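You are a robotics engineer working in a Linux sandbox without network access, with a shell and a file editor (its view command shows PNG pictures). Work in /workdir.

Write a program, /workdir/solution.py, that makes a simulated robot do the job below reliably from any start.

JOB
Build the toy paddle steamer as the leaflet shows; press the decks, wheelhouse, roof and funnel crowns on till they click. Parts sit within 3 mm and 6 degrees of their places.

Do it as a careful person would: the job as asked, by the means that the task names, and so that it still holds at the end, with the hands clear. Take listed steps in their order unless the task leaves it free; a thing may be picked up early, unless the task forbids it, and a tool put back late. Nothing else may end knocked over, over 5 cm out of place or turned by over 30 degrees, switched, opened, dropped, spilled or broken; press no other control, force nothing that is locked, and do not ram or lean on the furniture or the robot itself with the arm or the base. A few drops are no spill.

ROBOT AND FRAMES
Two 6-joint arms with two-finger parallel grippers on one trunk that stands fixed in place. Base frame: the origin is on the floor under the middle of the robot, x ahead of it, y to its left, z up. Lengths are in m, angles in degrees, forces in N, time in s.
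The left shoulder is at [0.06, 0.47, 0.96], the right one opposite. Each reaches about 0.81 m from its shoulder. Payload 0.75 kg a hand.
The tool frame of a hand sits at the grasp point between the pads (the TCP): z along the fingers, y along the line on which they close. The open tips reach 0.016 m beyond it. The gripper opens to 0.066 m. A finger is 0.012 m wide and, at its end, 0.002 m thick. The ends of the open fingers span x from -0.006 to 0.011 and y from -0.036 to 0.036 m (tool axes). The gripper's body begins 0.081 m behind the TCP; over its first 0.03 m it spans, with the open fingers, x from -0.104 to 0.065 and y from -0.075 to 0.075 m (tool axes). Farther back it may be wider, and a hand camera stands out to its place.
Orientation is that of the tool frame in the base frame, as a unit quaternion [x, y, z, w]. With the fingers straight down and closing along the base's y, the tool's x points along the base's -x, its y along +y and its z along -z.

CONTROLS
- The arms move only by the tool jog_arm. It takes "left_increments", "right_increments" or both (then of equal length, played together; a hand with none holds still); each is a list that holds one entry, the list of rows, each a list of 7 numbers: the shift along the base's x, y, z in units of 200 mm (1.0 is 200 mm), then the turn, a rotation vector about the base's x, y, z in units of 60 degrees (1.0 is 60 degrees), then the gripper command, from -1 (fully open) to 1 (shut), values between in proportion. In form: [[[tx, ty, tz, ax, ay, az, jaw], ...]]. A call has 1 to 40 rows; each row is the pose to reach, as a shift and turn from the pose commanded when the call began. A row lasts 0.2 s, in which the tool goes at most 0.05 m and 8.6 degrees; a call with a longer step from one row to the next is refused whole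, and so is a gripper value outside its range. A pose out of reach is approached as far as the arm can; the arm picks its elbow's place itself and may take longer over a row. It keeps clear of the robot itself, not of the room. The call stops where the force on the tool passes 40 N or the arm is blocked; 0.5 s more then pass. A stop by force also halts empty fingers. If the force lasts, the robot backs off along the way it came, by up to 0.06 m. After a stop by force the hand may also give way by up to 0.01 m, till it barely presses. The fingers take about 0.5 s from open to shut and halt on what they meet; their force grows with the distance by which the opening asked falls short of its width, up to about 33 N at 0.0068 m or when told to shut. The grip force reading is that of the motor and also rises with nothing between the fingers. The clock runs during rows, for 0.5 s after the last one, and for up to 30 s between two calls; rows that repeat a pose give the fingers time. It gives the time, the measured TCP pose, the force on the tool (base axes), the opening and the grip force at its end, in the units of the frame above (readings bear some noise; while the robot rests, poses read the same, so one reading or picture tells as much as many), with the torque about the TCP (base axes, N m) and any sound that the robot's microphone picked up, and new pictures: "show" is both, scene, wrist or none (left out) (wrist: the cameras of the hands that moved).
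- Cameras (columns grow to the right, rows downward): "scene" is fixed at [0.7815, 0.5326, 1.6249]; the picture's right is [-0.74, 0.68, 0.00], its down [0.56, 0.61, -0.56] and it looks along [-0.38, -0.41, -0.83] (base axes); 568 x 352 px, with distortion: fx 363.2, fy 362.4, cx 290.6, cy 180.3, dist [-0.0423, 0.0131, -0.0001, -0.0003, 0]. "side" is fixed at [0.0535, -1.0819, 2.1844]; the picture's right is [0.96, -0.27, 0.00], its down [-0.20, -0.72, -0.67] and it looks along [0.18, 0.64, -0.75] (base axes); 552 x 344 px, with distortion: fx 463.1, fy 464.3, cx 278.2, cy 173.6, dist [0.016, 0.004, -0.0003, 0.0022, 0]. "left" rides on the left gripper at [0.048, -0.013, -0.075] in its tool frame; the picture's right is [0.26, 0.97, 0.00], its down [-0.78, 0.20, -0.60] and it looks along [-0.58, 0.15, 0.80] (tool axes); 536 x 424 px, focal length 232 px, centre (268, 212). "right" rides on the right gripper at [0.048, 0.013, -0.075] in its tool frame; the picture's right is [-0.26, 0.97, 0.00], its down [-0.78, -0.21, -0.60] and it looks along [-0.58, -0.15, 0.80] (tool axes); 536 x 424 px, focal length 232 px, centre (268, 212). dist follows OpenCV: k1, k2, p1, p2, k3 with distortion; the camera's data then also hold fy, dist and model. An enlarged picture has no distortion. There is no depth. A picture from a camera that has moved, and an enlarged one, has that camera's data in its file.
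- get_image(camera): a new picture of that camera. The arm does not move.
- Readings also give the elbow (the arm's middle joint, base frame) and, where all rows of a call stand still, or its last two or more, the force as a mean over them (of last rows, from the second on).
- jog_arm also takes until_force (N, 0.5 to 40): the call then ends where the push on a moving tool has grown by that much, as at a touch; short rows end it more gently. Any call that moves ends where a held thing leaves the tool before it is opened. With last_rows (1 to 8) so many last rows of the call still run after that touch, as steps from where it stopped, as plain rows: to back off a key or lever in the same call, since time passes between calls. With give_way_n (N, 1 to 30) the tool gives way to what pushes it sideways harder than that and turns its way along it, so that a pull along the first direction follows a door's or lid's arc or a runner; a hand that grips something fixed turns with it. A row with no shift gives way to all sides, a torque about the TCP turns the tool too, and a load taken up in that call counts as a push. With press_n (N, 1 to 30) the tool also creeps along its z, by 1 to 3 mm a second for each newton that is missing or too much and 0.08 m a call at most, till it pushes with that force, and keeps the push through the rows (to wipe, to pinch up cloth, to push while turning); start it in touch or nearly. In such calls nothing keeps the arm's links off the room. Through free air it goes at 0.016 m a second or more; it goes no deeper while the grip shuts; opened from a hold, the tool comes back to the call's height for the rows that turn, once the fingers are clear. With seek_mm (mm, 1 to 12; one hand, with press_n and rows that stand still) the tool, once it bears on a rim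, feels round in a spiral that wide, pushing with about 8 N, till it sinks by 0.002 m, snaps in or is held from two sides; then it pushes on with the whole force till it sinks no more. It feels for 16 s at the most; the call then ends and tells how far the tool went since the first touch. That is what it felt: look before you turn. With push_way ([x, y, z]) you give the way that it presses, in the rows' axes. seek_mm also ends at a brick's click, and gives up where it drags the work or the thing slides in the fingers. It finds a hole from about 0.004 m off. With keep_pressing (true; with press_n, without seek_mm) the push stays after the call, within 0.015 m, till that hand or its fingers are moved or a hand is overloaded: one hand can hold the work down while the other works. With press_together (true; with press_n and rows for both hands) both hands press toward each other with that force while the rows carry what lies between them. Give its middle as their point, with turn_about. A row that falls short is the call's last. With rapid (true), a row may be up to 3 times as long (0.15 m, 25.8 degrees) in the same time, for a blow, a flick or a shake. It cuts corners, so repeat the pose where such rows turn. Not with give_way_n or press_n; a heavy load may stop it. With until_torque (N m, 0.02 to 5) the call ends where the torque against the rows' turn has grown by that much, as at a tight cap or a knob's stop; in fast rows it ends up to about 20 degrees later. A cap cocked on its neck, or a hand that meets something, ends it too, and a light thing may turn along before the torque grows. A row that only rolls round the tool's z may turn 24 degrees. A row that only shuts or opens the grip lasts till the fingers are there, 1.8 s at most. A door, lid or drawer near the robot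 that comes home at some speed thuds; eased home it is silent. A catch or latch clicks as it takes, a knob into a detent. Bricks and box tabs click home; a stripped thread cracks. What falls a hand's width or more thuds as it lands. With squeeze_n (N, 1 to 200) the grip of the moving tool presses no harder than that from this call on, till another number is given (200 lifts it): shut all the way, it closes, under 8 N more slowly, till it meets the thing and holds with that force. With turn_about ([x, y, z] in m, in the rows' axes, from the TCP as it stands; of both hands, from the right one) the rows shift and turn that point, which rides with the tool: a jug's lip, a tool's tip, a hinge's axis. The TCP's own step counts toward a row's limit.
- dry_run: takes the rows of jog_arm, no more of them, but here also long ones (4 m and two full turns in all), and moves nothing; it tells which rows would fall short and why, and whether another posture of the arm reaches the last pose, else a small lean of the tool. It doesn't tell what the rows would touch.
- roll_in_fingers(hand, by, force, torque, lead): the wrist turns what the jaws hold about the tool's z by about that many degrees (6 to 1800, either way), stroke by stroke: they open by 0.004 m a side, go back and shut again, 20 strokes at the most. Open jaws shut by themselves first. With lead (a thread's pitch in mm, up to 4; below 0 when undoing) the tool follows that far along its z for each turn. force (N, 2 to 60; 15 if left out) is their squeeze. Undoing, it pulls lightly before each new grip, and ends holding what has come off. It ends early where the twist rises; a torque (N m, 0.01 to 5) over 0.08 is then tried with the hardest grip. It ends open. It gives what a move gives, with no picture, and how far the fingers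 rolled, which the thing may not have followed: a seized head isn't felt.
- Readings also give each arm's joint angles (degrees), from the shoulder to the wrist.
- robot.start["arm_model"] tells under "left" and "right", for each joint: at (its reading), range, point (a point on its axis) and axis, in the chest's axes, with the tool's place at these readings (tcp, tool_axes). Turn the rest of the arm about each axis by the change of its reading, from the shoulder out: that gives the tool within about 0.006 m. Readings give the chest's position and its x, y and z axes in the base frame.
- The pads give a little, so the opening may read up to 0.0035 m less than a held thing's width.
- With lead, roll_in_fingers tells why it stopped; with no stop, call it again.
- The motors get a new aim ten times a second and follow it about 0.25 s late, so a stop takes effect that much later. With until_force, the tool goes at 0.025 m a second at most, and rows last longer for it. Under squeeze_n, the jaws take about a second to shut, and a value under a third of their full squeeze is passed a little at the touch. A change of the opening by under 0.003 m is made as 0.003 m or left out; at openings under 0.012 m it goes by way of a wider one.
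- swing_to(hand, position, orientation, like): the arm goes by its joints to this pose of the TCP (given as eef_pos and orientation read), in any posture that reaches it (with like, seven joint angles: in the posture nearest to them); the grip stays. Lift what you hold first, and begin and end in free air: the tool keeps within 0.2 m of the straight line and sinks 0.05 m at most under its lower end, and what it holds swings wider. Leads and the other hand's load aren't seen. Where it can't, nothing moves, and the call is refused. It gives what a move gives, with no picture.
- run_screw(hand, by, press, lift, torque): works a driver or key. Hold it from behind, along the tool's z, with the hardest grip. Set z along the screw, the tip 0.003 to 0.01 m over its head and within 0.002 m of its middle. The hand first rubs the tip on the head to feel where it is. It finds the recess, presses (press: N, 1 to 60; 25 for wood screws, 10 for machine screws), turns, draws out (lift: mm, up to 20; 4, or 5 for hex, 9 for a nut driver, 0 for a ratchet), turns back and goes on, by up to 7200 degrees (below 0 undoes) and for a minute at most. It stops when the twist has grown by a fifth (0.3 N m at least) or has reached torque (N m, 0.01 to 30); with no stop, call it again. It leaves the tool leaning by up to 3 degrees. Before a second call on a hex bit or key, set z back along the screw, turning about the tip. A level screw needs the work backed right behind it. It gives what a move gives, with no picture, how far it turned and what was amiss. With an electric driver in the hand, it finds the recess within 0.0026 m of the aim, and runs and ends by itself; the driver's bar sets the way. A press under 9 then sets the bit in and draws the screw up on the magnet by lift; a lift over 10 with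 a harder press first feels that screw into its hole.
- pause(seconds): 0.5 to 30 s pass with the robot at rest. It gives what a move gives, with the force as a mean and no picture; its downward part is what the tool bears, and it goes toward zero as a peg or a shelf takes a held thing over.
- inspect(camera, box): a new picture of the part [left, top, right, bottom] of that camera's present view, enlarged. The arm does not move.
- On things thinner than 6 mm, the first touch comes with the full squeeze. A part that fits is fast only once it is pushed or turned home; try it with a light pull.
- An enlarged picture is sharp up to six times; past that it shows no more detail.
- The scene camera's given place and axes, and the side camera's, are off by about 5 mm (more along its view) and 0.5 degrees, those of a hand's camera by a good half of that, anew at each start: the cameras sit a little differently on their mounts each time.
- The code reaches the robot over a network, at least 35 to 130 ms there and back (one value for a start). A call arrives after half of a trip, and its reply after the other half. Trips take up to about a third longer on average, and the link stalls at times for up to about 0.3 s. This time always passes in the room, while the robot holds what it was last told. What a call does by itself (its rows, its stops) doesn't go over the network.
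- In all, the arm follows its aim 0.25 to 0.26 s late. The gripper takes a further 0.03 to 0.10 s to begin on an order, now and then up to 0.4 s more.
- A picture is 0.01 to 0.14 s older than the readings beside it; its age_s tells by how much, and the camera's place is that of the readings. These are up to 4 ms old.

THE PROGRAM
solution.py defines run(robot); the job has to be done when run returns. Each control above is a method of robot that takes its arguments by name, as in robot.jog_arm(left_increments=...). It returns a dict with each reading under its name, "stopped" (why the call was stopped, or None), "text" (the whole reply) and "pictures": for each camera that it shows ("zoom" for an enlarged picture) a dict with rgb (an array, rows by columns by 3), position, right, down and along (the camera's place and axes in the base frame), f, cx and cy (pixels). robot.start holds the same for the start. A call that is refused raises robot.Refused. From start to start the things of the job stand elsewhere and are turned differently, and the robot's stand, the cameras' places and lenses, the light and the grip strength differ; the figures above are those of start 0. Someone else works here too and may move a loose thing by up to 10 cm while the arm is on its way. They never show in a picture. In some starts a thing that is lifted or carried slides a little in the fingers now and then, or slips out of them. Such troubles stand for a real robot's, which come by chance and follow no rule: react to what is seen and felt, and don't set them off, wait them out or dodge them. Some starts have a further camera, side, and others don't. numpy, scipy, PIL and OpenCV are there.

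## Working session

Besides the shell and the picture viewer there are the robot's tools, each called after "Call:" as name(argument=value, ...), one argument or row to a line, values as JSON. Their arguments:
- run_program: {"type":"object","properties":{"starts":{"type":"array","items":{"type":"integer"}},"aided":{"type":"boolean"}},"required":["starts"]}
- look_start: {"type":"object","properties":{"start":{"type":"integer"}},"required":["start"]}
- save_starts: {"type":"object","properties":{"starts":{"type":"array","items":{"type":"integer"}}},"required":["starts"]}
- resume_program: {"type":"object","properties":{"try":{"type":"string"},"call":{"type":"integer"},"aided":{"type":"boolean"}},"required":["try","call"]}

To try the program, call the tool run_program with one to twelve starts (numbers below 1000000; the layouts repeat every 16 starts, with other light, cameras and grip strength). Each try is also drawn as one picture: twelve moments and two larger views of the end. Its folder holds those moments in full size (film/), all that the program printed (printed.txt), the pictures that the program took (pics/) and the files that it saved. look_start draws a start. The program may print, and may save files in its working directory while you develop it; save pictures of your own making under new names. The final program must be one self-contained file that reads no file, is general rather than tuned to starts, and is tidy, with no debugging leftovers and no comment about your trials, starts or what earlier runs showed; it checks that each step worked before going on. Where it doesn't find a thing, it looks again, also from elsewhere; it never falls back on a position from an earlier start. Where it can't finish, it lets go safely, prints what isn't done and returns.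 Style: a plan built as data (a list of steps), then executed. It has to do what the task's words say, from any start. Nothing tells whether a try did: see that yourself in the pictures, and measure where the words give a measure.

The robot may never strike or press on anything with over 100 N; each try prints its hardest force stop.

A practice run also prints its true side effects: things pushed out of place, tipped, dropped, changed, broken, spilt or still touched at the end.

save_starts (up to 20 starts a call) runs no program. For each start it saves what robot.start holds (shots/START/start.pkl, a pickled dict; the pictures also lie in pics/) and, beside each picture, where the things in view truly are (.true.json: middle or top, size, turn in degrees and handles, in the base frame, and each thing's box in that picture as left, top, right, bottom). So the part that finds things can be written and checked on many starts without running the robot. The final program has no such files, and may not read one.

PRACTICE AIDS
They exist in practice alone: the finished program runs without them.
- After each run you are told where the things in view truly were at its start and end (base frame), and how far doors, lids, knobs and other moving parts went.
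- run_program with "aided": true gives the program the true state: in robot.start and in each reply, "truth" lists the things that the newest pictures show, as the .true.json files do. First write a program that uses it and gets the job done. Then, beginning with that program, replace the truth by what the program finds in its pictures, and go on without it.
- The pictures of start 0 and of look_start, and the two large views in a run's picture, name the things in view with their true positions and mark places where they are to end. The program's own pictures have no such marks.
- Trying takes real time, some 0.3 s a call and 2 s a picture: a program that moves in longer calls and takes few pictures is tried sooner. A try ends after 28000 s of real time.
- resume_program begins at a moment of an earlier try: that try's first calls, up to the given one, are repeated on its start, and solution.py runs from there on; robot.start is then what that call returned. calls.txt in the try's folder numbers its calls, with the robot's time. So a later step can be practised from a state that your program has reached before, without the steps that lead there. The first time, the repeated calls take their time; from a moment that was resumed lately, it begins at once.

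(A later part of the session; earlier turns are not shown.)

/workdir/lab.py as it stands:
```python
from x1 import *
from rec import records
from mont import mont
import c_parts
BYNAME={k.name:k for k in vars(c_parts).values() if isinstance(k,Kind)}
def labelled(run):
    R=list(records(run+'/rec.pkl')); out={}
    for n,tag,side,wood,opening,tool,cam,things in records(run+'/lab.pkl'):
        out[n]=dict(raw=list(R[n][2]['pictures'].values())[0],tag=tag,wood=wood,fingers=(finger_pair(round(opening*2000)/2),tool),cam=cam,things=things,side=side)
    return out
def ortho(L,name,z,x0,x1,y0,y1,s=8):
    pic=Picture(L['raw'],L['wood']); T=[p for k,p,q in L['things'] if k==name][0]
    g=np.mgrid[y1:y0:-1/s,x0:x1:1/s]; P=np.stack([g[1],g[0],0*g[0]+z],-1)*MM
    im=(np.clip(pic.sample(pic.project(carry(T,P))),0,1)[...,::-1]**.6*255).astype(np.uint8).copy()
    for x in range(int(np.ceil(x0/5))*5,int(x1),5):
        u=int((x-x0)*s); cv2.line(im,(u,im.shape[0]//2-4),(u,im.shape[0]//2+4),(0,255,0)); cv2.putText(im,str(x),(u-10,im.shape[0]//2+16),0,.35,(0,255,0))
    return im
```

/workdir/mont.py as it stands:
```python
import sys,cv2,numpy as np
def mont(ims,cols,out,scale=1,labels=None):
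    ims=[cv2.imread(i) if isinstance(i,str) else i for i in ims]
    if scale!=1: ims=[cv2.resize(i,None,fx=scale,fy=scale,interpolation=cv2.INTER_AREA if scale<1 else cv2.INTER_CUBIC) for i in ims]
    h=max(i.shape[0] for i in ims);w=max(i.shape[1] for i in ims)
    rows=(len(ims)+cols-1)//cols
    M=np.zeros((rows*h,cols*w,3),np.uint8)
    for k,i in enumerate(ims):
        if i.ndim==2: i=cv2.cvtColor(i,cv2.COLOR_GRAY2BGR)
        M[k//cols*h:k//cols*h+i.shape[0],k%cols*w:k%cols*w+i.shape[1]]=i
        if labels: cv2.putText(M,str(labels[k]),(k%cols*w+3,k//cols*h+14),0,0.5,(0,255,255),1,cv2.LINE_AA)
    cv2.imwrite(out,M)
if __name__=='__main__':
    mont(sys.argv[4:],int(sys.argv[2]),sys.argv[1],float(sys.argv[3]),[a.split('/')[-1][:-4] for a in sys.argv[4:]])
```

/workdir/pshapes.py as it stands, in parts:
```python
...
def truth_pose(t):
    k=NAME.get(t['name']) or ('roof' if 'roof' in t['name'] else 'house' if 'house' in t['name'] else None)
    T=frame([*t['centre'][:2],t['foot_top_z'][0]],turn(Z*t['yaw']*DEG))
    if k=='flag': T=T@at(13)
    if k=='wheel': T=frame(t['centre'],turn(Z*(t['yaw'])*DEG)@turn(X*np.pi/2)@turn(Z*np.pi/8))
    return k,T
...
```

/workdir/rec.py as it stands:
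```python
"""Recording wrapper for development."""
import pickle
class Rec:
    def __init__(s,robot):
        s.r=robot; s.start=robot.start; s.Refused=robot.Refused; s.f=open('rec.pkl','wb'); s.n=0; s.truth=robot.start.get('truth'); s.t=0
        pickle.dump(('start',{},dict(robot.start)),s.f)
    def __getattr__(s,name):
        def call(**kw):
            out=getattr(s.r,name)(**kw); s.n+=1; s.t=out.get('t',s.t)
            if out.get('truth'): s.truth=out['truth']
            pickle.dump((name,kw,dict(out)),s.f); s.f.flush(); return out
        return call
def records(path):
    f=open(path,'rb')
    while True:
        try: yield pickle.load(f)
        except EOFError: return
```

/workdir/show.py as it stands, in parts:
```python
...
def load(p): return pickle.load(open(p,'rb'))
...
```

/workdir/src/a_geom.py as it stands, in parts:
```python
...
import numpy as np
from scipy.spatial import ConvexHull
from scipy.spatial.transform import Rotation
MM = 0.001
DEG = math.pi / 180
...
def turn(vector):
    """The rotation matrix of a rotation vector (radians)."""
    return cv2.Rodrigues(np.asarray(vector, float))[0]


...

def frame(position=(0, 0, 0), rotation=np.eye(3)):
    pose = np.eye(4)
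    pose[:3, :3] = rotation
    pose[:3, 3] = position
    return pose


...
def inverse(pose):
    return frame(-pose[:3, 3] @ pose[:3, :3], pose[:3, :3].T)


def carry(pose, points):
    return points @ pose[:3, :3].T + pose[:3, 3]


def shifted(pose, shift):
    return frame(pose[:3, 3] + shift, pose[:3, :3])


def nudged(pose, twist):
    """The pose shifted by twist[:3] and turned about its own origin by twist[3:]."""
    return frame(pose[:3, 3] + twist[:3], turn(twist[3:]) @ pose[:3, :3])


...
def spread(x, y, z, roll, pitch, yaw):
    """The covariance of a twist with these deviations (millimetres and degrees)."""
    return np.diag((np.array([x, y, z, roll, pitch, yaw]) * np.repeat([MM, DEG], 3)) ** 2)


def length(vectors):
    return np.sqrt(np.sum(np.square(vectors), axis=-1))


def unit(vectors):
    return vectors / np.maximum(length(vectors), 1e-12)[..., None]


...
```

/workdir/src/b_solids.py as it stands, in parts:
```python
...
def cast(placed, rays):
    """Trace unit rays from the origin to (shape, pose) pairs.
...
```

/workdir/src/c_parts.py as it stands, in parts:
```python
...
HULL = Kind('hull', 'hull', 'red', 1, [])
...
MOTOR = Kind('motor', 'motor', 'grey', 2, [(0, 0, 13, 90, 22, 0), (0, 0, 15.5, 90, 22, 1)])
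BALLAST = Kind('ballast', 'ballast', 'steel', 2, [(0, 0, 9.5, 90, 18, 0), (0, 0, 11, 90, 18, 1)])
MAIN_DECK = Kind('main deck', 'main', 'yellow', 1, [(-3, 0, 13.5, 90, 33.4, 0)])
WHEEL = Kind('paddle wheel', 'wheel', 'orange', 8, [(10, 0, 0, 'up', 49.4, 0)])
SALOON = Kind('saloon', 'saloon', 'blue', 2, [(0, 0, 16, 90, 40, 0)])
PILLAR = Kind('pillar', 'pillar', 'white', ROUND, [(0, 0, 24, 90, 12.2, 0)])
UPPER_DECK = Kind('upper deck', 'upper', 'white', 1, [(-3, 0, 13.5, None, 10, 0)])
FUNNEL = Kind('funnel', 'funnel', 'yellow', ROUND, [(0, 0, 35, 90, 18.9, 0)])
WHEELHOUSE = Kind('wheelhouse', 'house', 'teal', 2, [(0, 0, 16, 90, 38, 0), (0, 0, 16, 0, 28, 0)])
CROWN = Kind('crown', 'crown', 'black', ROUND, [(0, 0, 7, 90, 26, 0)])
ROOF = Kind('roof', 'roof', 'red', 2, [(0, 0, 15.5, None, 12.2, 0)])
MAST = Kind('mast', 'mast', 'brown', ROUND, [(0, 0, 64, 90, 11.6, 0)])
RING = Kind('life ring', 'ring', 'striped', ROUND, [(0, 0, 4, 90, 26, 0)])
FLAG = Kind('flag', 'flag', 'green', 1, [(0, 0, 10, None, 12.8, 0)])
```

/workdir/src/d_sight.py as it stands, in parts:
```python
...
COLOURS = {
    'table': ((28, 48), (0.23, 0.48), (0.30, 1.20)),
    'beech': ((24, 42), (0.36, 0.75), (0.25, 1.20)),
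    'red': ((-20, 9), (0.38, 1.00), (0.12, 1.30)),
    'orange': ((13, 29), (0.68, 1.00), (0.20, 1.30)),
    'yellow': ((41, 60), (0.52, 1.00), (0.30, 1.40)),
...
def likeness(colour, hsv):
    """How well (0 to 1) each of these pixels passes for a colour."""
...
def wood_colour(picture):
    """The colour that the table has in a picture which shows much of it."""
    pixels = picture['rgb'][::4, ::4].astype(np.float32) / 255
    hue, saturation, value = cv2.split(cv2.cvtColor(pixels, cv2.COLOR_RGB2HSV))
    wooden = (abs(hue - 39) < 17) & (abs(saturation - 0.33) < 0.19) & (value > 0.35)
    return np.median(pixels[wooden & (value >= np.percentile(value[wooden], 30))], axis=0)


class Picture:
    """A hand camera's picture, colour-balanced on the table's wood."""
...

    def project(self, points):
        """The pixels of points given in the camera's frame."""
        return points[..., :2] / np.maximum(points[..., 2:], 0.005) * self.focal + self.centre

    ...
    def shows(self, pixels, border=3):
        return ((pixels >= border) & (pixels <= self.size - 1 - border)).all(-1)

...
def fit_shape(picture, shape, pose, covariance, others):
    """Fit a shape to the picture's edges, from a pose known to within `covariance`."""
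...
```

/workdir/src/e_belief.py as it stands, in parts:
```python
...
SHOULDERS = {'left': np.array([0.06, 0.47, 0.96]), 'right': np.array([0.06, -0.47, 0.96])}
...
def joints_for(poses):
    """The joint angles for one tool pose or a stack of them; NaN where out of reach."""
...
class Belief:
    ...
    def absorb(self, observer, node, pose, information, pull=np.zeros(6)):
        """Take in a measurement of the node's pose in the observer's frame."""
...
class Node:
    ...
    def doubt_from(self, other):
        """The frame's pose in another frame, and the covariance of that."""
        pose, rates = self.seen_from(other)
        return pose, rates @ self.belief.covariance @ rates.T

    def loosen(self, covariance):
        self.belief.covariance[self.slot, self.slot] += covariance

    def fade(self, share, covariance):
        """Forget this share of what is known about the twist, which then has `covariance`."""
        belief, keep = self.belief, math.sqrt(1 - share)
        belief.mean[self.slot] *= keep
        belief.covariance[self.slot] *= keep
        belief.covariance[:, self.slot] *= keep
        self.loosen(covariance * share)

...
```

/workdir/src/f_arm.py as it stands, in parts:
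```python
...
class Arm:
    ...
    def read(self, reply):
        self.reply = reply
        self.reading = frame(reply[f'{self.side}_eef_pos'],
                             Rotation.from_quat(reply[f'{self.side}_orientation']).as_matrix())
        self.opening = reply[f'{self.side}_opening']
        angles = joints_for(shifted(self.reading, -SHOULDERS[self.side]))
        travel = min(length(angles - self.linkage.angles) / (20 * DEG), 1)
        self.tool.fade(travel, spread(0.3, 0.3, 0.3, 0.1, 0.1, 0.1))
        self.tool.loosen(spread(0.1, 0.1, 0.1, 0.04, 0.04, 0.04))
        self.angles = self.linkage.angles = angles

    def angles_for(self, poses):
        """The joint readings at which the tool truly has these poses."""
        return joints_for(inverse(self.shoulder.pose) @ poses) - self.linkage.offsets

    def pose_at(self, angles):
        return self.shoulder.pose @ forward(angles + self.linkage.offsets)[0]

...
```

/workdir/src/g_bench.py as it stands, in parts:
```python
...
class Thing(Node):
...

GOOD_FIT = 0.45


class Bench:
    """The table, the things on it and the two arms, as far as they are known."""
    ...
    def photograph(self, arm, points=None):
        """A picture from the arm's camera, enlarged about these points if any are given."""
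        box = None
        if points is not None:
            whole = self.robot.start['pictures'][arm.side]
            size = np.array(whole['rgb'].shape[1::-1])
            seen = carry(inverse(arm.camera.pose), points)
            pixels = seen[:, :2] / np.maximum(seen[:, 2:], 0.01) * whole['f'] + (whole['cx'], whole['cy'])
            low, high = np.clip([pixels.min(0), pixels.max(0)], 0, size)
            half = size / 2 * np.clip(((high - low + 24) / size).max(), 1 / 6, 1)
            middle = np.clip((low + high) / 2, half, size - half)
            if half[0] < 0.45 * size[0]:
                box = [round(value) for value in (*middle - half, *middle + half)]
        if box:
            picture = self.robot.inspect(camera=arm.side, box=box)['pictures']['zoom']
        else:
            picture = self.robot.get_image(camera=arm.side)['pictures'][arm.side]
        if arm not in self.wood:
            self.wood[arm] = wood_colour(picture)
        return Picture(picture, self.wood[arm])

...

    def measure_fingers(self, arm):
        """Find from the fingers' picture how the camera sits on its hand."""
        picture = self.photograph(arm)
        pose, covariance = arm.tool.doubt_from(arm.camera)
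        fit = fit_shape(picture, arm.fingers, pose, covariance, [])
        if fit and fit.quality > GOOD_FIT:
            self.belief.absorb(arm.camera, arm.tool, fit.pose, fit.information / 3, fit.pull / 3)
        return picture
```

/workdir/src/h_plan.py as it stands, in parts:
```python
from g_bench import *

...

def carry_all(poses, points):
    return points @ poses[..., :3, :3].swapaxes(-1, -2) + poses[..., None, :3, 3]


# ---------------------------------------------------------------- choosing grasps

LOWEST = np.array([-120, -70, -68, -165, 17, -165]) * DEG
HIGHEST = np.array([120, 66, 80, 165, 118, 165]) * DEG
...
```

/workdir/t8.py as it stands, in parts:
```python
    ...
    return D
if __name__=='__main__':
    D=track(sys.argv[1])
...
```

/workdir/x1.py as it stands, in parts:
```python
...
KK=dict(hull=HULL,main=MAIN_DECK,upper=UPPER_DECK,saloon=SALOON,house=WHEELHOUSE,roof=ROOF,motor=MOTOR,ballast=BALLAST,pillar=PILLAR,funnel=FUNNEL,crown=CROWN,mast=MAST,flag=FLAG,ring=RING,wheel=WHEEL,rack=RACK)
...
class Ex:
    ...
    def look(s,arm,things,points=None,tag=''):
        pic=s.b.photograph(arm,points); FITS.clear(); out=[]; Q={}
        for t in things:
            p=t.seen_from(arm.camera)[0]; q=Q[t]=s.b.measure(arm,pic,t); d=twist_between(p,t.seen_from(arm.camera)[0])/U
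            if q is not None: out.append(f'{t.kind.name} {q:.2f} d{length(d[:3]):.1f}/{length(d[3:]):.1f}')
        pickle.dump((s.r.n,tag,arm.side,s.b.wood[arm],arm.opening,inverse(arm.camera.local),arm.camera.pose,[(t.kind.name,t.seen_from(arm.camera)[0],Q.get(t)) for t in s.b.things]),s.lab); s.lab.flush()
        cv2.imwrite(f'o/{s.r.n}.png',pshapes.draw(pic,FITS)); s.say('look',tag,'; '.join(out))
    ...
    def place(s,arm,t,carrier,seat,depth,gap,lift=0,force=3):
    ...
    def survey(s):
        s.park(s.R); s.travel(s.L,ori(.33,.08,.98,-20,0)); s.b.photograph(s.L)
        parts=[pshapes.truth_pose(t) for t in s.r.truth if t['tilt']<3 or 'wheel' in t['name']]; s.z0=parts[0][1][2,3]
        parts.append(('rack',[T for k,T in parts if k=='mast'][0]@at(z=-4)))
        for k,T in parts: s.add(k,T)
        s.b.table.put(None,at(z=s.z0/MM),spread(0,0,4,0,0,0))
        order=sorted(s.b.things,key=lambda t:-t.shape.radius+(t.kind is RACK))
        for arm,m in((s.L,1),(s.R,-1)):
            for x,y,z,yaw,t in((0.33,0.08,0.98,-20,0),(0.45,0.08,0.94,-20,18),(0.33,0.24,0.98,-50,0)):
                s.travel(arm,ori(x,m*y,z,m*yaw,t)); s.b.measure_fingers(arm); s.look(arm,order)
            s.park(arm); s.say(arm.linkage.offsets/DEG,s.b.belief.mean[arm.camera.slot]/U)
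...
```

```bash
cd /workdir && python - <<'E'
import pickle,numpy as np
from mont import mont
st,log=pickle.load(open('runs/016_start4/log.pkl','rb'))
print(st.keys()); 
for l in log[:5]: print(l['hand'],l['tag'],l['box'],l['rgb'].shape,l['f'],l['read'] if l is log[0] else '')
mont([l['rgb'][:,:,::-1].copy() for l in log[::4]],4,'v/a.png',.6)
E
```

```text
dict_keys(['stopped', 'text', 't', 'left_eef_pos', 'left_orientation', 'left_contact_force', 'left_moment', 'left_opening', 'left_grasp_force', 'left_joint angles', 'left_elbow', 'right_eef_pos', 'right_orientation', 'right_contact_force', 'right_moment', 'right_opening', 'right_grasp_force', 'right_joint angles', 'right_elbow', 'chest position', 'chest axes', 'truth', 'pictures', 'arm_model'])
left s None (424, 536, 3) 231.5 {'stopped': None, 't': 2.9, 'left_eef_pos': [0.3274, 0.0807, 0.977], 'left_orientation': [0.174, 0.985, 0.005, -0.004], 'left_contact_force': [0.1, -0.6, 1.2], 'left_moment': [0.06, 0.01, 0.03], 'left_opening': 0.0659, 'left_grasp_force': 0.0, 'left_joint angles': [55.5, 24.1, 0.0, 72.1, 0.0, 84.6, 35.4], 'left_elbow': [0.16, 0.3239, 1.2092], 'right_eef_pos': [0.3001, -0.3974, 0.9962], 'right_orientation': [-0.001, 1.0, -0.002, -0.008], 'right_contact_force': [1.3, 1.4, -0.8], 'right_moment': [-0.04, 0.01, -0.01], 'right_opening': 0.0659, 'right_grasp_force': 0.1, 'right_joint angles': [16.8, -18.4, 0.0, 121.4, 0.1, 78.0, 16.6], 'right_elbow': [0.023, -0.4809, 1.2629], "left joints allow a turn about the tool's z of": [210.0, -140.0], 'chest position': [-0.0001, 0.0002, 0.9599], 'chest axes': [[1.0, 0.0, 0.0], [0.0, 1.0, 0.0], [0.0, 0.0, 1.0]], 'truth': [{'name': 'boat hull', 'centre': [0.567, -0.097, 0.767], 'size': [0.28, 0.072, 0.048], 'yaw': -100.0, 'tilt': 0, 'foot_top_z': [0.743, 0.791]},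 {'name': 'ballast bar', 'centre': [0.417, 0.06, 0.75], 'size': [0.056, 0.018, 0.014], 'yaw': -124.0, 'tilt': 0, 'foot_top_z': [0.743, 0.757]}, {'name': 'clockwork motor', 'centre': [0.42, 0.255, 0.753], 'size': [0.044, 0.022, 0.02], 'yaw': -32.0, 'tilt': 0, 'foot_top_z': [0.743, 0.763]}, {'name': 'paddle wheel', 'centre': [0.425, -0.098, 0.766], 'size': [0.047, 0.047, 0.07], 'yaw': -98.0, 'tilt': 90, 'foot_top_z': [0.743, 0.79]}, {'name': 'deck pillar', 'centre': [0.394, 0.173, 0.763], 'size': [0.012, 0.012, 0.04], 'yaw': 171.0, 'tilt': 0, 'foot_top_z': [0.743, 0.783]}, {'name': 'deck pillar', 'centre': [0.508, 0.048, 0.763], 'size': [0.012, 0.012, 0.04], 'yaw': -148.0, 'tilt': 0, 'foot_top_z': [0.743, 0.783]}, {'name': 'deck pillar', 'centre': [0.427, 0.001, 0.763], 'size': [0.012, 0.012, 0.04], 'yaw': 26.0, 'tilt': 0, 'foot_top_z': [0.743, 0.783]}, {'name': 'deck pillar', 'centre': [0.455, -0.043, 0.763], 'size': [0.012, 0.012, 0.04], 'yaw': -110.0, 'tilt': 0, 'foot_top_z': [0.743, 0.783]}, {'name': 'boat funnel', 'centre': [0.589, -0.278, 0.765], 'size': [0.018, 0.019, 0.044], 'yaw': 164.0, 'tilt': 0, 'foot_top_z': [0.743, 0.787]}, {'name': 'boat funnel', 'centre': [0.534, -0.287, 0.765], 'size': [0.018, 0.019, 0.044], 'yaw': 77.0, 'tilt': 0, 'foot_top_z': [0.743, 0.787]}, {'name': 'boat saloon', 'centre': [0.479, 0.309, 0.756], 'size': [0.076, 0.04, 0.026], 'yaw': 172.0, 'tilt': 0, 'foot_top_z': [0.743, 0.768]}, {'name': 'boat mast', 'centre': [0.556, 0.232, 0.794], 'size': [0.012, 0.012, 0.094], 'yaw': -94.0, 'tilt': 0, 'foot_top_z': [0.747, 0.841]}, {'name': 'boat flag', 'centre': [0.705, 0.172, 0.749], 'size': [0.038, 0.012, 0.018], 'yaw': 93.0, 'tilt': 54, 'foot_top_z': [0.734, 0.765]}, {'name': 'life ring', 'centre': [0.548, 0.102, 0.772], 'size': [0.025, 0.026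, 0.008], 'yaw': -94.0, 'tilt': 0, 'foot_top_z': [0.768, 0.776]}, {'name': 'main deck', 'centre': [0.641, 0.147, 0.751], 'size': [0.168, 0.058, 0.017], 'yaw': -99.0, 'tilt': 0, 'foot_top_z': [0.743, 0.76]}, {'name': 'funnel crown', 'centre': [0.354, -0.438, 0.749], 'size': [0.025, 0.026, 0.013], 'yaw': -143.0, 'tilt': 0, 'foot_top_z': [0.743, 0.756]}]}
left s [20, 0, 288, 212] (424, 536, 3) 463.0 
left s [248, 0, 516, 212] (424, 536, 3) 463.0 
left s [134, 70, 402, 282] (424, 536, 3) 463.0 
left s None (424, 536, 3) 231.5 
```

View /workdir/v/a.png

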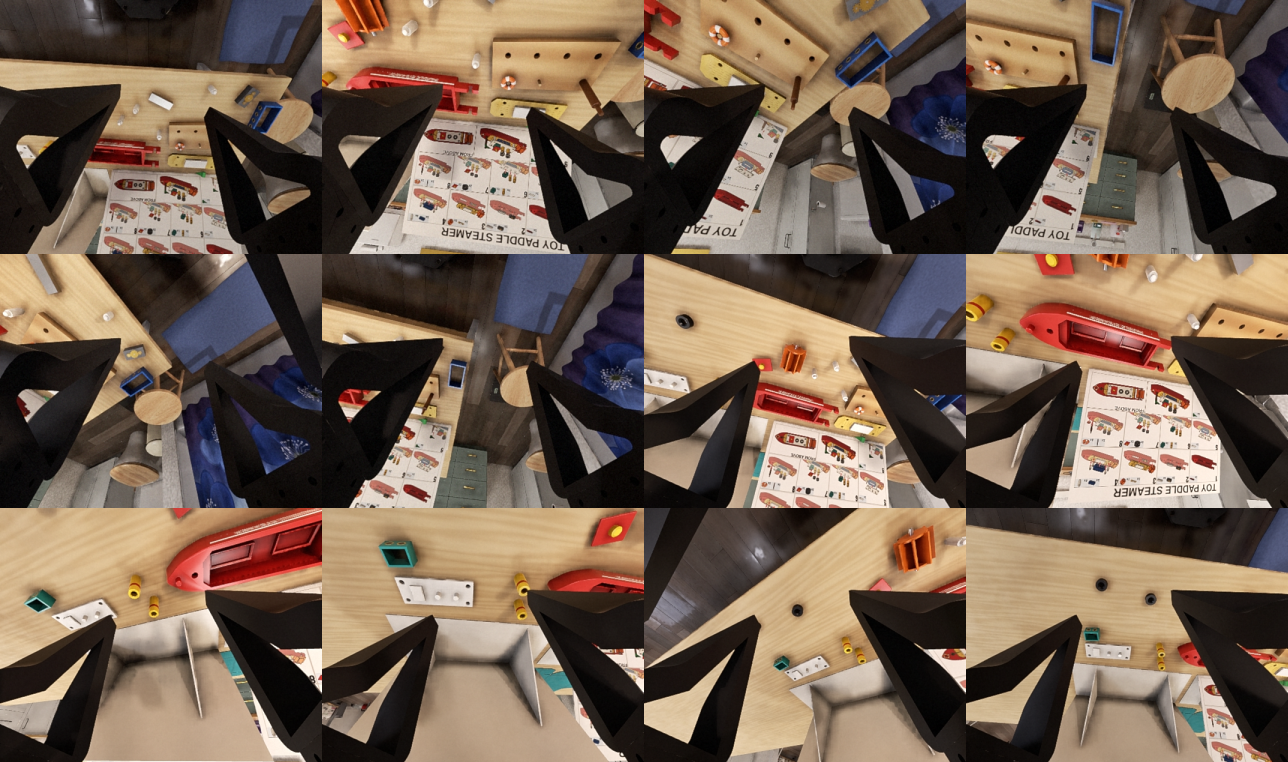

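```bash
cd /workdir
python - <<'E'
s=open('src/f_arm.py').read()
old=s[s.index("        angles = joints_for(shifted(self.reading"):s.index("    def angles_for")]
s=s.replace(old,'''        self.angles = joints_for(shifted(self.reading, -SHOULDERS[self.side]))
        self.suppose(self.angles)

    def suppose(self, angles):
        """Set the arm's model to these joint readings."""
        travel = length(angles - self.linkage.angles)
        if travel:
            self.tool.fade(min(travel / (20 * DEG), 1), spread(0.3, 0.3, 0.3, 0.1, 0.1, 0.1))
            self.tool.loosen(spread(0.1, 0.1, 0.1, 0.04, 0.04, 0.04))
            self.linkage.angles = angles

''')
open('src/f_arm.py','w').write(s)

s=open('src/a_geom.py').read()
s=s.replace("from scipy.spatial import ConvexHull","from scipy import ndimage\nfrom scipy.spatial import ConvexHull")
s=s.replace('''def frame(position=(0, 0, 0), rotation=np.eye(3)):
    pose = np.eye(4)
    pose[:3, :3] = rotation
    pose[:3, 3] = position
    return pose
''','''def frame(position=(0, 0, 0), rotation=np.eye(3)):
    """One pose or a stack of them."""
    pose = np.zeros(max(np.shape(position)[:-1], rotation.shape[:-2], key=len) + (4, 4))
    pose[..., :3, :3], pose[..., :3, 3], pose[..., 3, 3] = rotation, position, 1
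    return pose
''')
s=s.replace('''def shifted(pose, shift):
    return frame(pose[:3, 3] + shift, pose[:3, :3])
''','''def carry_all(poses, points):
    return points @ poses[..., :3, :3].swapaxes(-1, -2) + poses[..., None, :3, 3]


def shifted(pose, shift):
    return frame(pose[..., :3, 3] + shift, pose[..., :3, :3])
''')
open('src/a_geom.py','w').write(s)
s=open('src/h_plan.py').read()
s=s.replace('''def carry_all(poses, points):
    return points @ poses[..., :3, :3].swapaxes(-1, -2) + poses[..., None, :3, 3]


''','')
open('src/h_plan.py','w').write(s)

s=open('src/g_bench.py').read()
s=s.replace('''GOOD_FIT = 0.45
''','''class View(Picture):
    """A picture together with how the arm stood when it was taken."""

    def __init__(self, picture, wood, arm):
        super().__init__(picture, wood)
        self.arm, self.angles, self.fingers = arm, arm.angles, arm.fingers

    @property
    def camera(self):
        return self.arm.pose_at(self.angles) @ self.arm.camera.local

    def scene(self, things):
        """The things and the fingers as (shape, pose in the camera's frame)."""
        inward = inverse(self.camera)
        return ([(thing.shape, inward @ thing.pose) for thing in things]
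                + [(self.fingers, inverse(self.arm.camera.local))])


GOOD_FIT = 0.45
''')
a=s.index("        return Picture(picture, self.wood[arm])"); b=s.index("    def measure_fingers")
s=s[:a]+'''        return View(picture, self.wood[arm], arm)

    def measure(self, view, thing):
        """Refine a thing's pose from a view; tells how well it fits, or None if it is hidden."""
        arm = view.arm
        arm.suppose(view.angles)
        fit = fit_shape(view, thing.shape, *thing.doubt_from(arm.camera),
                        view.scene(other for other in self.things if other is not thing))
        quality = fit.quality if fit and len(fit.outline.local) >= 16 else None
        if quality and quality > GOOD_FIT:
            self.belief.absorb(arm.camera, thing, fit.pose, fit.information, fit.pull)
        arm.suppose(arm.angles)
        return quality

    def measure_fingers(self, view):
        """Find from the fingers' picture how the camera sits on its hand."""
        arm = view.arm
        fit = fit_shape(view, view.fingers, *arm.tool.doubt_from(arm.camera), [])
        if fit and fit.quality > GOOD_FIT:
            self.belief.absorb(arm.camera, arm.tool, fit.pose, fit.information / 3, fit.pull / 3)
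'''
open('src/g_bench.py','w').write(s)
s=open('x1.py').read()
s=s.replace("s.b.measure(arm,pic,t)","s.b.measure(pic,t)").replace("s.b.measure_fingers(arm)","s.b.measure_fingers(s.b.photograph(arm))")
open('x1.py','w').write(s)
E
cat > src/g2_search.py <<'E'
from g_bench import *


# ---------------------------------------------------------------- searching by colour

PALETTE = list(COLOURS) + ['striped']


@functools.cache
def silhouette(kind, direction):
    """Points on a part and just beside it as seen along a direction, their colours and their weights."""
    shape, sight = kind.shape, unit(np.array(direction, float))
    across = np.linalg.svd(sight[None])[2][1:]
    flat = (shape.corners - shape.middle) @ across.T
    step = math.sqrt(ConvexHull(flat).volume / 100)
    (u0, v0), (u1, v1) = flat.min(0) - 2.4 * step, flat.max(0) + 2.4 * step
    grid = np.moveaxis(np.mgrid[u0:u1:step, v0:v1:step], 0, -1)
    rays = unit(grid @ across + 50 * sight)
    depth, _, colour, _ = cast([(shape, frame(50 * sight - shape.middle))], rays.reshape(-1, 3))
    depth, colour = depth.reshape(grid.shape[:2]), colour.reshape(grid.shape[:2])
    gap, nearest = ndimage.distance_transform_edt(np.isinf(depth), return_indices=True)
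    points = rays * depth[tuple(nearest)][..., None] + shape.middle - 50 * sight
    inside, beside = (gap == 0) & (colour != 'table'), (gap > 1.2) & (gap <= 2)
    colours = [*colour[inside], *[kind.colour] * beside.sum()]
    weights = np.r_[np.full(inside.sum(), 1 / max(inside.sum(), 50)), np.full(beside.sum(), -1 / beside.sum())]
    return np.r_[points[inside], points[beside]], np.array([PALETTE.index(name) for name in colours]), weights


class Clues:
    """What a view says for and against a part's colours at each pixel, known things aside."""

    def __init__(self, view, kind, things):
        self.view, self.kind, self.camera = view, kind, view.camera
        covers = {}
        for shape, pose in view.scene(things):
            for solid in shape.solids:
                corners = carry(pose, solid.body.corners)
                if corners[:, 2].max() > 0:
                    polygon = cv2.convexHull(np.rint(view.project(corners)).astype(np.int32))
                    cover = covers.setdefault(solid.colour, np.zeros(view.size[::-1], np.uint8))
                    cv2.polylines(cv2.fillConvexPoly(cover, polygon, 1), [polygon], True, 1, 3 + round(view.focal / 150))
        covered = np.any(list(covers.values()), 0)
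        self.pro = np.zeros((len(PALETTE), *view.size[::-1] + 2), np.float32)
        self.contra = np.zeros_like(self.pro)
        for colour in {solid.colour for solid in kind.shape.solids}:
            like = likeness(colour, view.hsv)
            for other in covers.keys() & ALIKE.get(colour, {colour}):
                like[covers[other] > 0] = 0
            self.pro[PALETTE.index(colour), 1:-1, 1:-1] = like
            self.contra[PALETTE.index(colour), 1:-1, 1:-1] = (1 - like) * ~covered

    def score(self, poses):
        """How well (-1 to 1) the view bears out each of these poses."""
        poses = inverse(self.camera) @ poses
        middles = poses[:, :3, :3] @ self.kind.shape.middle + poses[:, :3, 3]
        rows = np.flatnonzero(self.view.shows(self.view.project(middles), -100))
        directions = np.rint(4 * np.einsum('ni,nij->nj', unit(middles), poses[:, :3, :3]))[rows].astype(int)
        keys, scores = directions @ (81, 9, 1), np.zeros(len(poses))
        for key, first in zip(*np.unique(keys, return_index=True)):
            points, colours, weights = silhouette(self.kind, tuple(directions[first]))
            chosen = rows[keys == key]
            pixels = np.clip(self.view.project(carry_all(poses[chosen], points)) + 1.5, 0, self.view.size + 1)
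            places = colours, pixels[..., 1].astype(int), pixels[..., 0].astype(int)
            scores[chosen] = self.pro[places] @ weights - self.contra[places] @ np.maximum(weights, 0)
        return scores

    def proposals(self, rotations, floor):
        """The few poses on the table that this view favours most."""
        shape, eye = self.kind.shape, self.camera[:3, 3]
        girth = np.sort(np.ptp(shape.corners, axis=0))[1]
        (x0, y0), (x1, y1) = FIELD
        spots = np.mgrid[x0:x1:girth / 3, y0:y1:girth / 3, :1].reshape(3, -1).T + Z * (floor + shape.middle[2])
        pixels = self.view.project(carry(inverse(self.camera), spots))
        shown = self.view.shows(pixels, 0)
        blur = max(1.0, girth / 4 * self.view.focal / (eye[2] - floor))
        density = cv2.GaussianBlur(self.pro[PALETTE.index(self.kind.colour), 1:-1, 1:-1], (0, 0), blur)
        spots = spots[shown][density[tuple(np.rint(pixels[shown]).astype(int).T[::-1])] > 0.25]
        heights = floor - ((shape.corners - shape.middle) @ rotations[:, 2].T).min(0)
        middles = eye + (spots - eye)[:, None] * ((heights - eye[2]) / (spots[:, 2:] - eye[2]))[..., None]
        poses = frame(middles - rotations @ shape.middle, rotations).reshape(-1, 4, 4)
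        return leaders(shape, poses, self.score(poses), 8)


FIELD = (0.15, -0.7), (0.8, 0.62)      # the part of the room that is searched
ALIKE = {'white': {'white', 'steel', 'striped'}, 'steel': {'white', 'steel', 'striped', 'grey'},
         'striped': {'white', 'steel', 'striped', 'orange'}, 'brown': {'brown', 'orange', 'red'},
         'grey': {'grey', 'white', 'steel', 'black'}, 'black': set(PALETTE)}


def leaders(shape, poses, scores, count):
    """The best poses with a positive score, no two of them at one place."""
    middles, chosen = poses[:, :3, :3] @ shape.middle + poses[:, :3, 3], []
    while len(chosen) < count and (scores > 0).any():
        chosen.append(scores.argmax())
        scores = np.where(length(middles - middles[chosen[-1]]) < 0.7 * shape.radius, 0, scores)
    return poses[chosen]


@functools.cache
def attitudes(kind, ups):
    """The rotations that point one of these directions of a part upward, look-alikes left out."""
    step = np.clip(5 * MM / kind.shape.radius, 10 * DEG, 20 * DEG)
    kept = np.zeros((0, 3, 3))
    for up, yaw in itertools.product(ups, np.arange(0, math.tau, step)):
        rotation = turn(Z * yaw) @ Rotation.align_vectors([Z], [up])[0].as_matrix()
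        if not (np.einsum('aij,bij->ab', kept, rotation @ kind.turns[:, :3, :3]) > 1 + 2 * math.cos(0.6 * step)).any():
            kept = np.concatenate([kept, rotation[None]])
    return kept


def polish(clues, pose, deviations):
    """Climb from a pose to the one that all views together favour; gives its score too."""
    middle, random = clues[0].kind.shape.middle, np.random.default_rng(0)
    for scale in (1, 1, 0.7, 0.5, 0.35, 0.25):
        twists = random.standard_normal((120, 6)) * np.sqrt(np.diag(deviations)) * scale
        rotations = Rotation.from_rotvec(twists[:, 3:]).as_matrix() @ pose[:3, :3]
        poses = frame(carry(pose, middle) + twists[:, :3] - rotations @ middle, rotations)
        best = np.argsort(-sum(clue.score(poses) for clue in clues))[:5]
        pose = nudged(pose @ frame(middle), twists[best].mean(0)) @ frame(-middle)
    return sum(clue.score(pose[None])[0] for clue in clues), pose


def search(kind, views, things, floor, ups, lifts):
    """Where the views show a part that isn't among the known things: (score, pose), the best first."""
    clues = [Clues(view, kind, things) for view in views]
    poses = [np.zeros((0, 4, 4))]
    for clue in clues:
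        for pose in clue.proposals(attitudes(kind, ups), floor):
            toward = clue.camera[:3, 3] - carry(pose, kind.shape.middle)
            poses.append(shifted(pose, np.outer(lifts, toward / toward[2]) * MM))
    poses = np.concatenate(poses)
    poses = leaders(kind.shape, poses, sum(clue.score(poses) for clue in clues), 5)
    loose = len(ups) > 1
    deviations = spread(2.5, 2.5, 2 * (len(lifts) > 1), 12 * loose, 12 * loose, 12 if loose else 6)
    return sorted((polish(clues, pose, deviations) for pose in poses), key=lambda found: -found[0])
E
python - <<'E'
s=open('/workdir/src/d_sight.py').read()
s=s.replace('''    def project(self, points):''','''    @functools.cached_property
    def hsv(self):
        return cv2.cvtColor(self.rgb, cv2.COLOR_RGB2HSV)

    def project(self, points):''')
open('/workdir/src/d_sight.py','w').write(s)
E
sed -i 's/from g_bench import/from g2_search import/' src/h_plan.py
cat > det.py <<'E'
from x1 import *
import glob,types
LAY=pickle.load(open('/workdir/layouts.pkl','rb'))
def replay(s):
    st,log=pickle.load(open(glob.glob(f'/workdir/runs/01[67]_start{s}/log.pkl')[0],'rb'))
    b=Bench(types.SimpleNamespace(start=st)); views=[]
    for l in log[::4]:
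        arm=b.arms[l['hand']=='right']; arm.read(l['read']); b.wood.setdefault(arm,wood_colour(l)); views.append(View(l,b.wood[arm],arm)); b.measure_fingers(views[-1])
    return b,views
UP=((0,0,1),)
def truthdist(s,kind,pose):
    P=[T for k,T in map(pshapes.truth_pose,LAY[s]) if KK[k] is kind]
    return min([length((T-pose)[:2,3])/MM for T in P] or [-1])
if __name__=='__main__':
  for s in map(int,sys.argv[1:]):
    b,views=replay(s); print('== layout',s)
    for kind,n in ((HULL,1),(MAIN_DECK,1),(SALOON,1),(WHEELHOUSE,1),(WHEEL,1),(UPPER_DECK,1),(ROOF,1),(FUNNEL,2),(MAST,1),(BALLAST,1),(PILLAR,4),(RING,1),(MOTOR,1),(CROWN,2),(FLAG,1)):
        t0=time.time(); fl=b.table.pose[2,3]; ups=((.92,.38,0),) if kind is WHEEL else UP; lifts={MAST:[4],RING:[25],FLAG:[0,8,17]}.get(kind,[0])
        if kind is HULL: R=sorted([f for v in views for f in search(kind,[v],[],fl,ups,lifts)[:1]],key=lambda f:-f[0])[:3]
        else: R=search(kind,views,b.things,fl,ups,lifts)
        t1=time.time(); Q=[]
        for sc,p in R[:n]:
            t=Thing(kind,b.table,shifted(p,-Z*fl),spread(*([15,15] if kind is HULL else [4,4]),.1,.05,.05,5)); b.things.append(t)
            q=[b.measure(v,t) for v in sorted(views,key=lambda v:length(v.camera[:3,3]-p[:3,3]))[:8]]; Q.append(np.mean([x for x in q if x is not None] or [0]))
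        print(f'{kind.name:12s} {t1-t0:.1f}s {time.time()-t1:.1f}s',' '.join(('| ' if i==n else '')+f'{sc:.1f}({truthdist(s,kind,p):.0f})' for i,(sc,p) in enumerate(R)),np.round(Q,2))
E
python det.py 7 4
```

```text
== layout 7
hull         0.4s 0.2s 0.8(5) | 0.7(8) 0.6(21) [0.73]
main deck    0.4s 0.0s  []
saloon       0.3s 0.1s 2.1(4) | 0.3(253) 0.2(270) 0.2(300) 0.1(240) [0.71]
wheelhouse   0.2s 0.0s 0.8(-1) [0.7]
paddle wheel 0.3s 0.0s 1.8(1) [0.3]
upper deck   1.4s 0.1s 4.6(-1) | 3.7(-1) 3.0(-1) 3.0(-1) 2.1(-1) [0.52]
roof         0.3s 0.0s 2.8(-1) [0.78]
funnel       0.2s 0.0s 0.4(2) [0.5]
mast         0.3s 0.1s 1.3(2) [0.44]
ballast      3.1s 0.1s 5.5(1) | 4.2(228) 3.8(172) 3.5(108) 3.3(156) [0.94]
pillar       0.7s 0.2s 3.3(2) 2.5(55) 2.0(102) 1.9(1) | 1.9(1) [0.8  0.36 0.32 0.76]
life ring    0.5s 0.1s 2.3(212) | 2.3(183) 2.0(289) 1.8(353) 1.7(575) [0.24]
motor        1.6s 0.0s 2.0(535) | 1.1(644) 1.1(552) 0.9(197) 0.8(386) [0.38]
crown        0.5s 0.1s 2.2(361) 2.2(5) | 2.1(234) 1.5(341) 1.1(500) [0.29 0.55]
flag         0.3s 0.0s 2.2(2) | 1.7(2) 1.4(1) 0.8(6) 0.4(603) [0.66]
== layout 4
hull         0.3s 0.2s 0.7(15) | 0.7(14) 0.7(15) [0.75]
main deck    0.2s 0.0s  []
saloon       0.2s 0.1s 2.0(7) | 0.3(394) [0.71]
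wheelhouse   0.2s 0.0s 1.2(-1) [0.56]
paddle wheel 0.2s 0.1s 2.1(5) [0.67]
upper deck   0.9s 0.1s 4.5(-1) | 2.8(-1) 2.6(-1) 2.4(-1) 2.2(-1) [0.54]
roof         0.4s 0.1s 2.9(-1) | 0.5(-1) 0.4(-1) [0.75]
funnel       0.3s 0.1s 0.4(7) [0.62]
mast         0.3s 0.0s 2.0(7) [0.68]
ballast      2.1s 0.0s 3.4(256) | 2.9(315) 2.7(292) 2.5(438) 2.5(304) [0.57]
pillar       0.6s 0.2s 2.1(10) 1.7(326) 1.6(10) 1.6(246) | 1.4(221) [0.76 0.4  0.74 0.3 ]
life ring    0.5s 0.1s 1.8(174) | 1.8(168) 1.7(172) 1.7(146) 1.4(317) [0.22]
motor        1.4s 0.0s 1.5(663) | 1.2(631) 1.0(907) 0.9(918) 0.9(503) [0.37]
crown        0.4s 0.1s 2.3(117) 1.0(822) | 0.9(6) 0.9(262) 0.6(944) [0.77 0.28]
flag         0.4s 0.0s 3.0(12) | 2.6(8) 2.3(11) 1.9(17) 0.7(686) [0.58]
```

```bash
cd /workdir && cat > col.py <<'E'
from det import *
import collections
def aided(s):
    b,views=replay(s); parts=[pshapes.truth_pose(t) for t in LAY[s] if t['tilt']<3 or 'wheel' in t['name']]; z0=parts[0][1][2,3]
    parts.append(('rack',[T for k,T in parts if k=='mast'][0]@at(z=-4)))
    for k,T in parts: b.things.append(Thing(KK[k],b.table,shifted(T,-Z*z0),spread(.5,.5,.1,.05,.05,.5) if k!='wheel' else spread(.5,.5,.5,3,3,1)))
    b.table.put(None,at(z=z0/MM),spread(0,0,.5,0,0,0))
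    for t in sorted(b.things,key=lambda t:-t.shape.radius+(t.kind is RACK)):
        for v in sorted(views,key=lambda v:length(v.camera[:3,3]-t.pose[:3,3]))[:8]: b.measure(v,t)
    for kind in (WHEELHOUSE,UPPER_DECK,ROOF):
        R=search(kind,views,b.things,z0,UP,[0])
        if R:
            t=Thing(kind,b.table,shifted(R[0][1],-Z*z0),spread(3,3,.1,.05,.05,5)); b.things.append(t); q=[b.measure(v,t) for v in views]
            if max(x or 0 for x in q)<.55: b.things.pop()
    return b,views
if __name__=='__main__':
  D=collections.defaultdict(list)
  for s in map(int,sys.argv[2:]):
    b,views=aided(s)
    for v in views:
        g=np.mgrid[0:424:2,0:536:2][::-1].transpose(1,2,0).astype(float); sc=v.scene(b.things)
        d,o,c,n=cast(sc,v.rays(g.reshape(-1,2))); o=o.reshape(212,268); c=c.reshape(212,268); hsv=v.hsv[::2,::2]
        r=v.rays(g)@v.camera[:3,:3].T; P=v.camera[:3,3]+r*((b.table.pose[2,3]-v.camera[2,3])/r[...,2:]); H=ConvexHull([t.pose[:2,3] for t in b.things]).equations
        tab=(o<0)&((P[...,:2]@H[:,:2].T+H[:,2]).max(-1)<0)&(r[...,2]<0)
        if tab.sum()<300: continue
        e=np.median(hsv[tab][:,2]); m=ndimage.binary_erosion(tab); D['table','table'].append((s,e,hsv[m][::10]))
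        for i,t in enumerate(b.things):
            for col in set(c[o==i]):
                m=ndimage.binary_erosion((o==i)&(c==col))
                if m.any(): D[t.kind.name,str(col)].append((s,e,hsv[m][::1+m.sum()//150]))
  pickle.dump(dict(D),open(f'v/col{sys.argv[1]}.pkl','wb'))
E
python col.py 0 0 1 2 3 4 5 6 7 & python col.py 1 8 9 10 11 12 13 14 15; wait
python - <<'E'
import pickle,numpy as np
A,B=[pickle.load(open(f'v/col{i}.pkl','rb')) for i in (0,1)]
for k in A:
    L=A[k]+B.get(k,[]); H=np.concatenate([h for s,e,h in L]); V=np.concatenate([h[:,2]/e*.8 for s,e,h in L]); h=(H[:,0]+60)%360-60; p=[3,15,50,85,97]
    f=lambda x,m=100:' '.join('%3.0f'%a for a in np.percentile(x,p)*m)
    print(f'{k[0]:12s} {k[1]:8s} H {f(h,1)}  S {f(H[:,1])}  V {f(H[:,2])}  Vn {f(V)}')
print(np.percentile([e for s,e,h in A['table','table']+B['table','table']],[0,5,50,95,100]))
E
```

```text
table        table    H  28  31  35  36  37  S  28  31  36  42  49  V  43  63  77  84  91  Vn  45  67  80  85  91
hull         red      H  -0   1   3   7  13  S  35  59  79  94  97  V  25  36  55  77  89  Vn  26  38  58  82  92
ballast      steel    H -27  16  27  37 261  S   1   3   7  11  17  V  54  61  74  91 107  Vn  58  64  76  92 114
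paddle wheel steel    H  -0  13  20  28  32  S   5  10  20  35  46  V  41  49  60  72  87  Vn  42  51  63  76  88
paddle wheel orange   H   9  15  19  22  26  S  64  76  89  97  99  V  26  38  59  76  89  Vn  27  39  61  79  90
pillar       white    H -13  24  30  34 258  S   2   5  14  23  29  V  51  62  76  92 106  Vn  53  64  78  94 112
funnel       yellow   H  32  37  41  47  49  S  55  66  82  90  98  V  20  41  65  86  96  Vn  20  42  67  90  99
saloon       blue     H  18 217 222 231 255  S  12  30  59  76  87  V  14  20  32  58  77  Vn  15  21  33  61  83
flag         green    H  92 107 118 126 129  S  37  46  57  67  79  V  14  24  36  59  71  Vn  16  25  38  62  75
life ring    striped  H  16  21  25  29  36  S   7  16  53  71  78  V  68  80  89  98 105  Vn  70  82  92 101 107
main deck    white    H -26  26  33  40 246  S   1   2   8  15  24  V  51  78  91  99 104  Vn  55  82  94 101 114
main deck    yellow   H  38  41  44  46  47  S  41  44  50  57  69  V  43  69  84  91  97  Vn  45  72  87  95 103
rack         beech    H  28  30  33  36  37  S  35  39  46  53  65  V  37  64  77  86  93  Vn  38  66  80  87  96
upper deck   white    H  20  26  32  37 262  S   3   5  10  14  19  V  48  71  83  90  97  Vn  52  76  89  97 105
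motor        grey     H -25  14  31  44 260  S   3   5  25  48  60  V  15  21  45  73  93  Vn  15  21  47  76  94
roof         red      H   0   2   3   4   7  S  48  62  73  77  80  V  61  67  75  82  90  Vn  65  73  78  84  89
ballast      table    H  28  30  31  32  34  S  34  43  47  51  56  V  29  35  41  49  54  Vn  33  37  42  48  57
mast         brown    H  21  22  24  25  26  S  54  64  72  79  86  V  22  28  38  48  66  Vn  23  29  39  52  71
roof         yellow   H  30  37  46  49  53  S  55  63  71  83  94  V  48  65  86  94 103  Vn  49  65  92  99 105
crown        black    H -40  -5  22 225 280  S   3   6  12  47  67  V   2   6  16  28  47  Vn   2   6  16  29  48
funnel       red      H  10  12  15  20  25  S  87  92  95  98  99  V  32  44  52  56  67  Vn  38  46  54  58  66
wheelhouse   teal     H  52 145 168 175 182  S  24  35  56  76  88  V   7  14  30  51  65  Vn   8  15  31  56  71
[0.54450244 0.65141198 0.77074373 0.87723726 0.94542044]
```

```bash
cd /workdir && python - <<'E'
from lab import *
L=labelled('runs/025_start7')
ims=[L[k]['raw']['rgb'][:,:,::-1].copy() for k in (25,37,49)]+[ortho(L[25],'motor',20,-30,30,-20,20,8),ortho(L[49],'motor',20,-30,30,-20,20,8)]
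L=labelled('runs/027_start7'); k=[k for k in L if L[k]['tag']=='hover'][-1]; ims.append(L[k]['raw']['rgb'][:,:,::-1].copy())
mont(ims,3,'v/a.png',.75)
E
```

```text
(no output)
```

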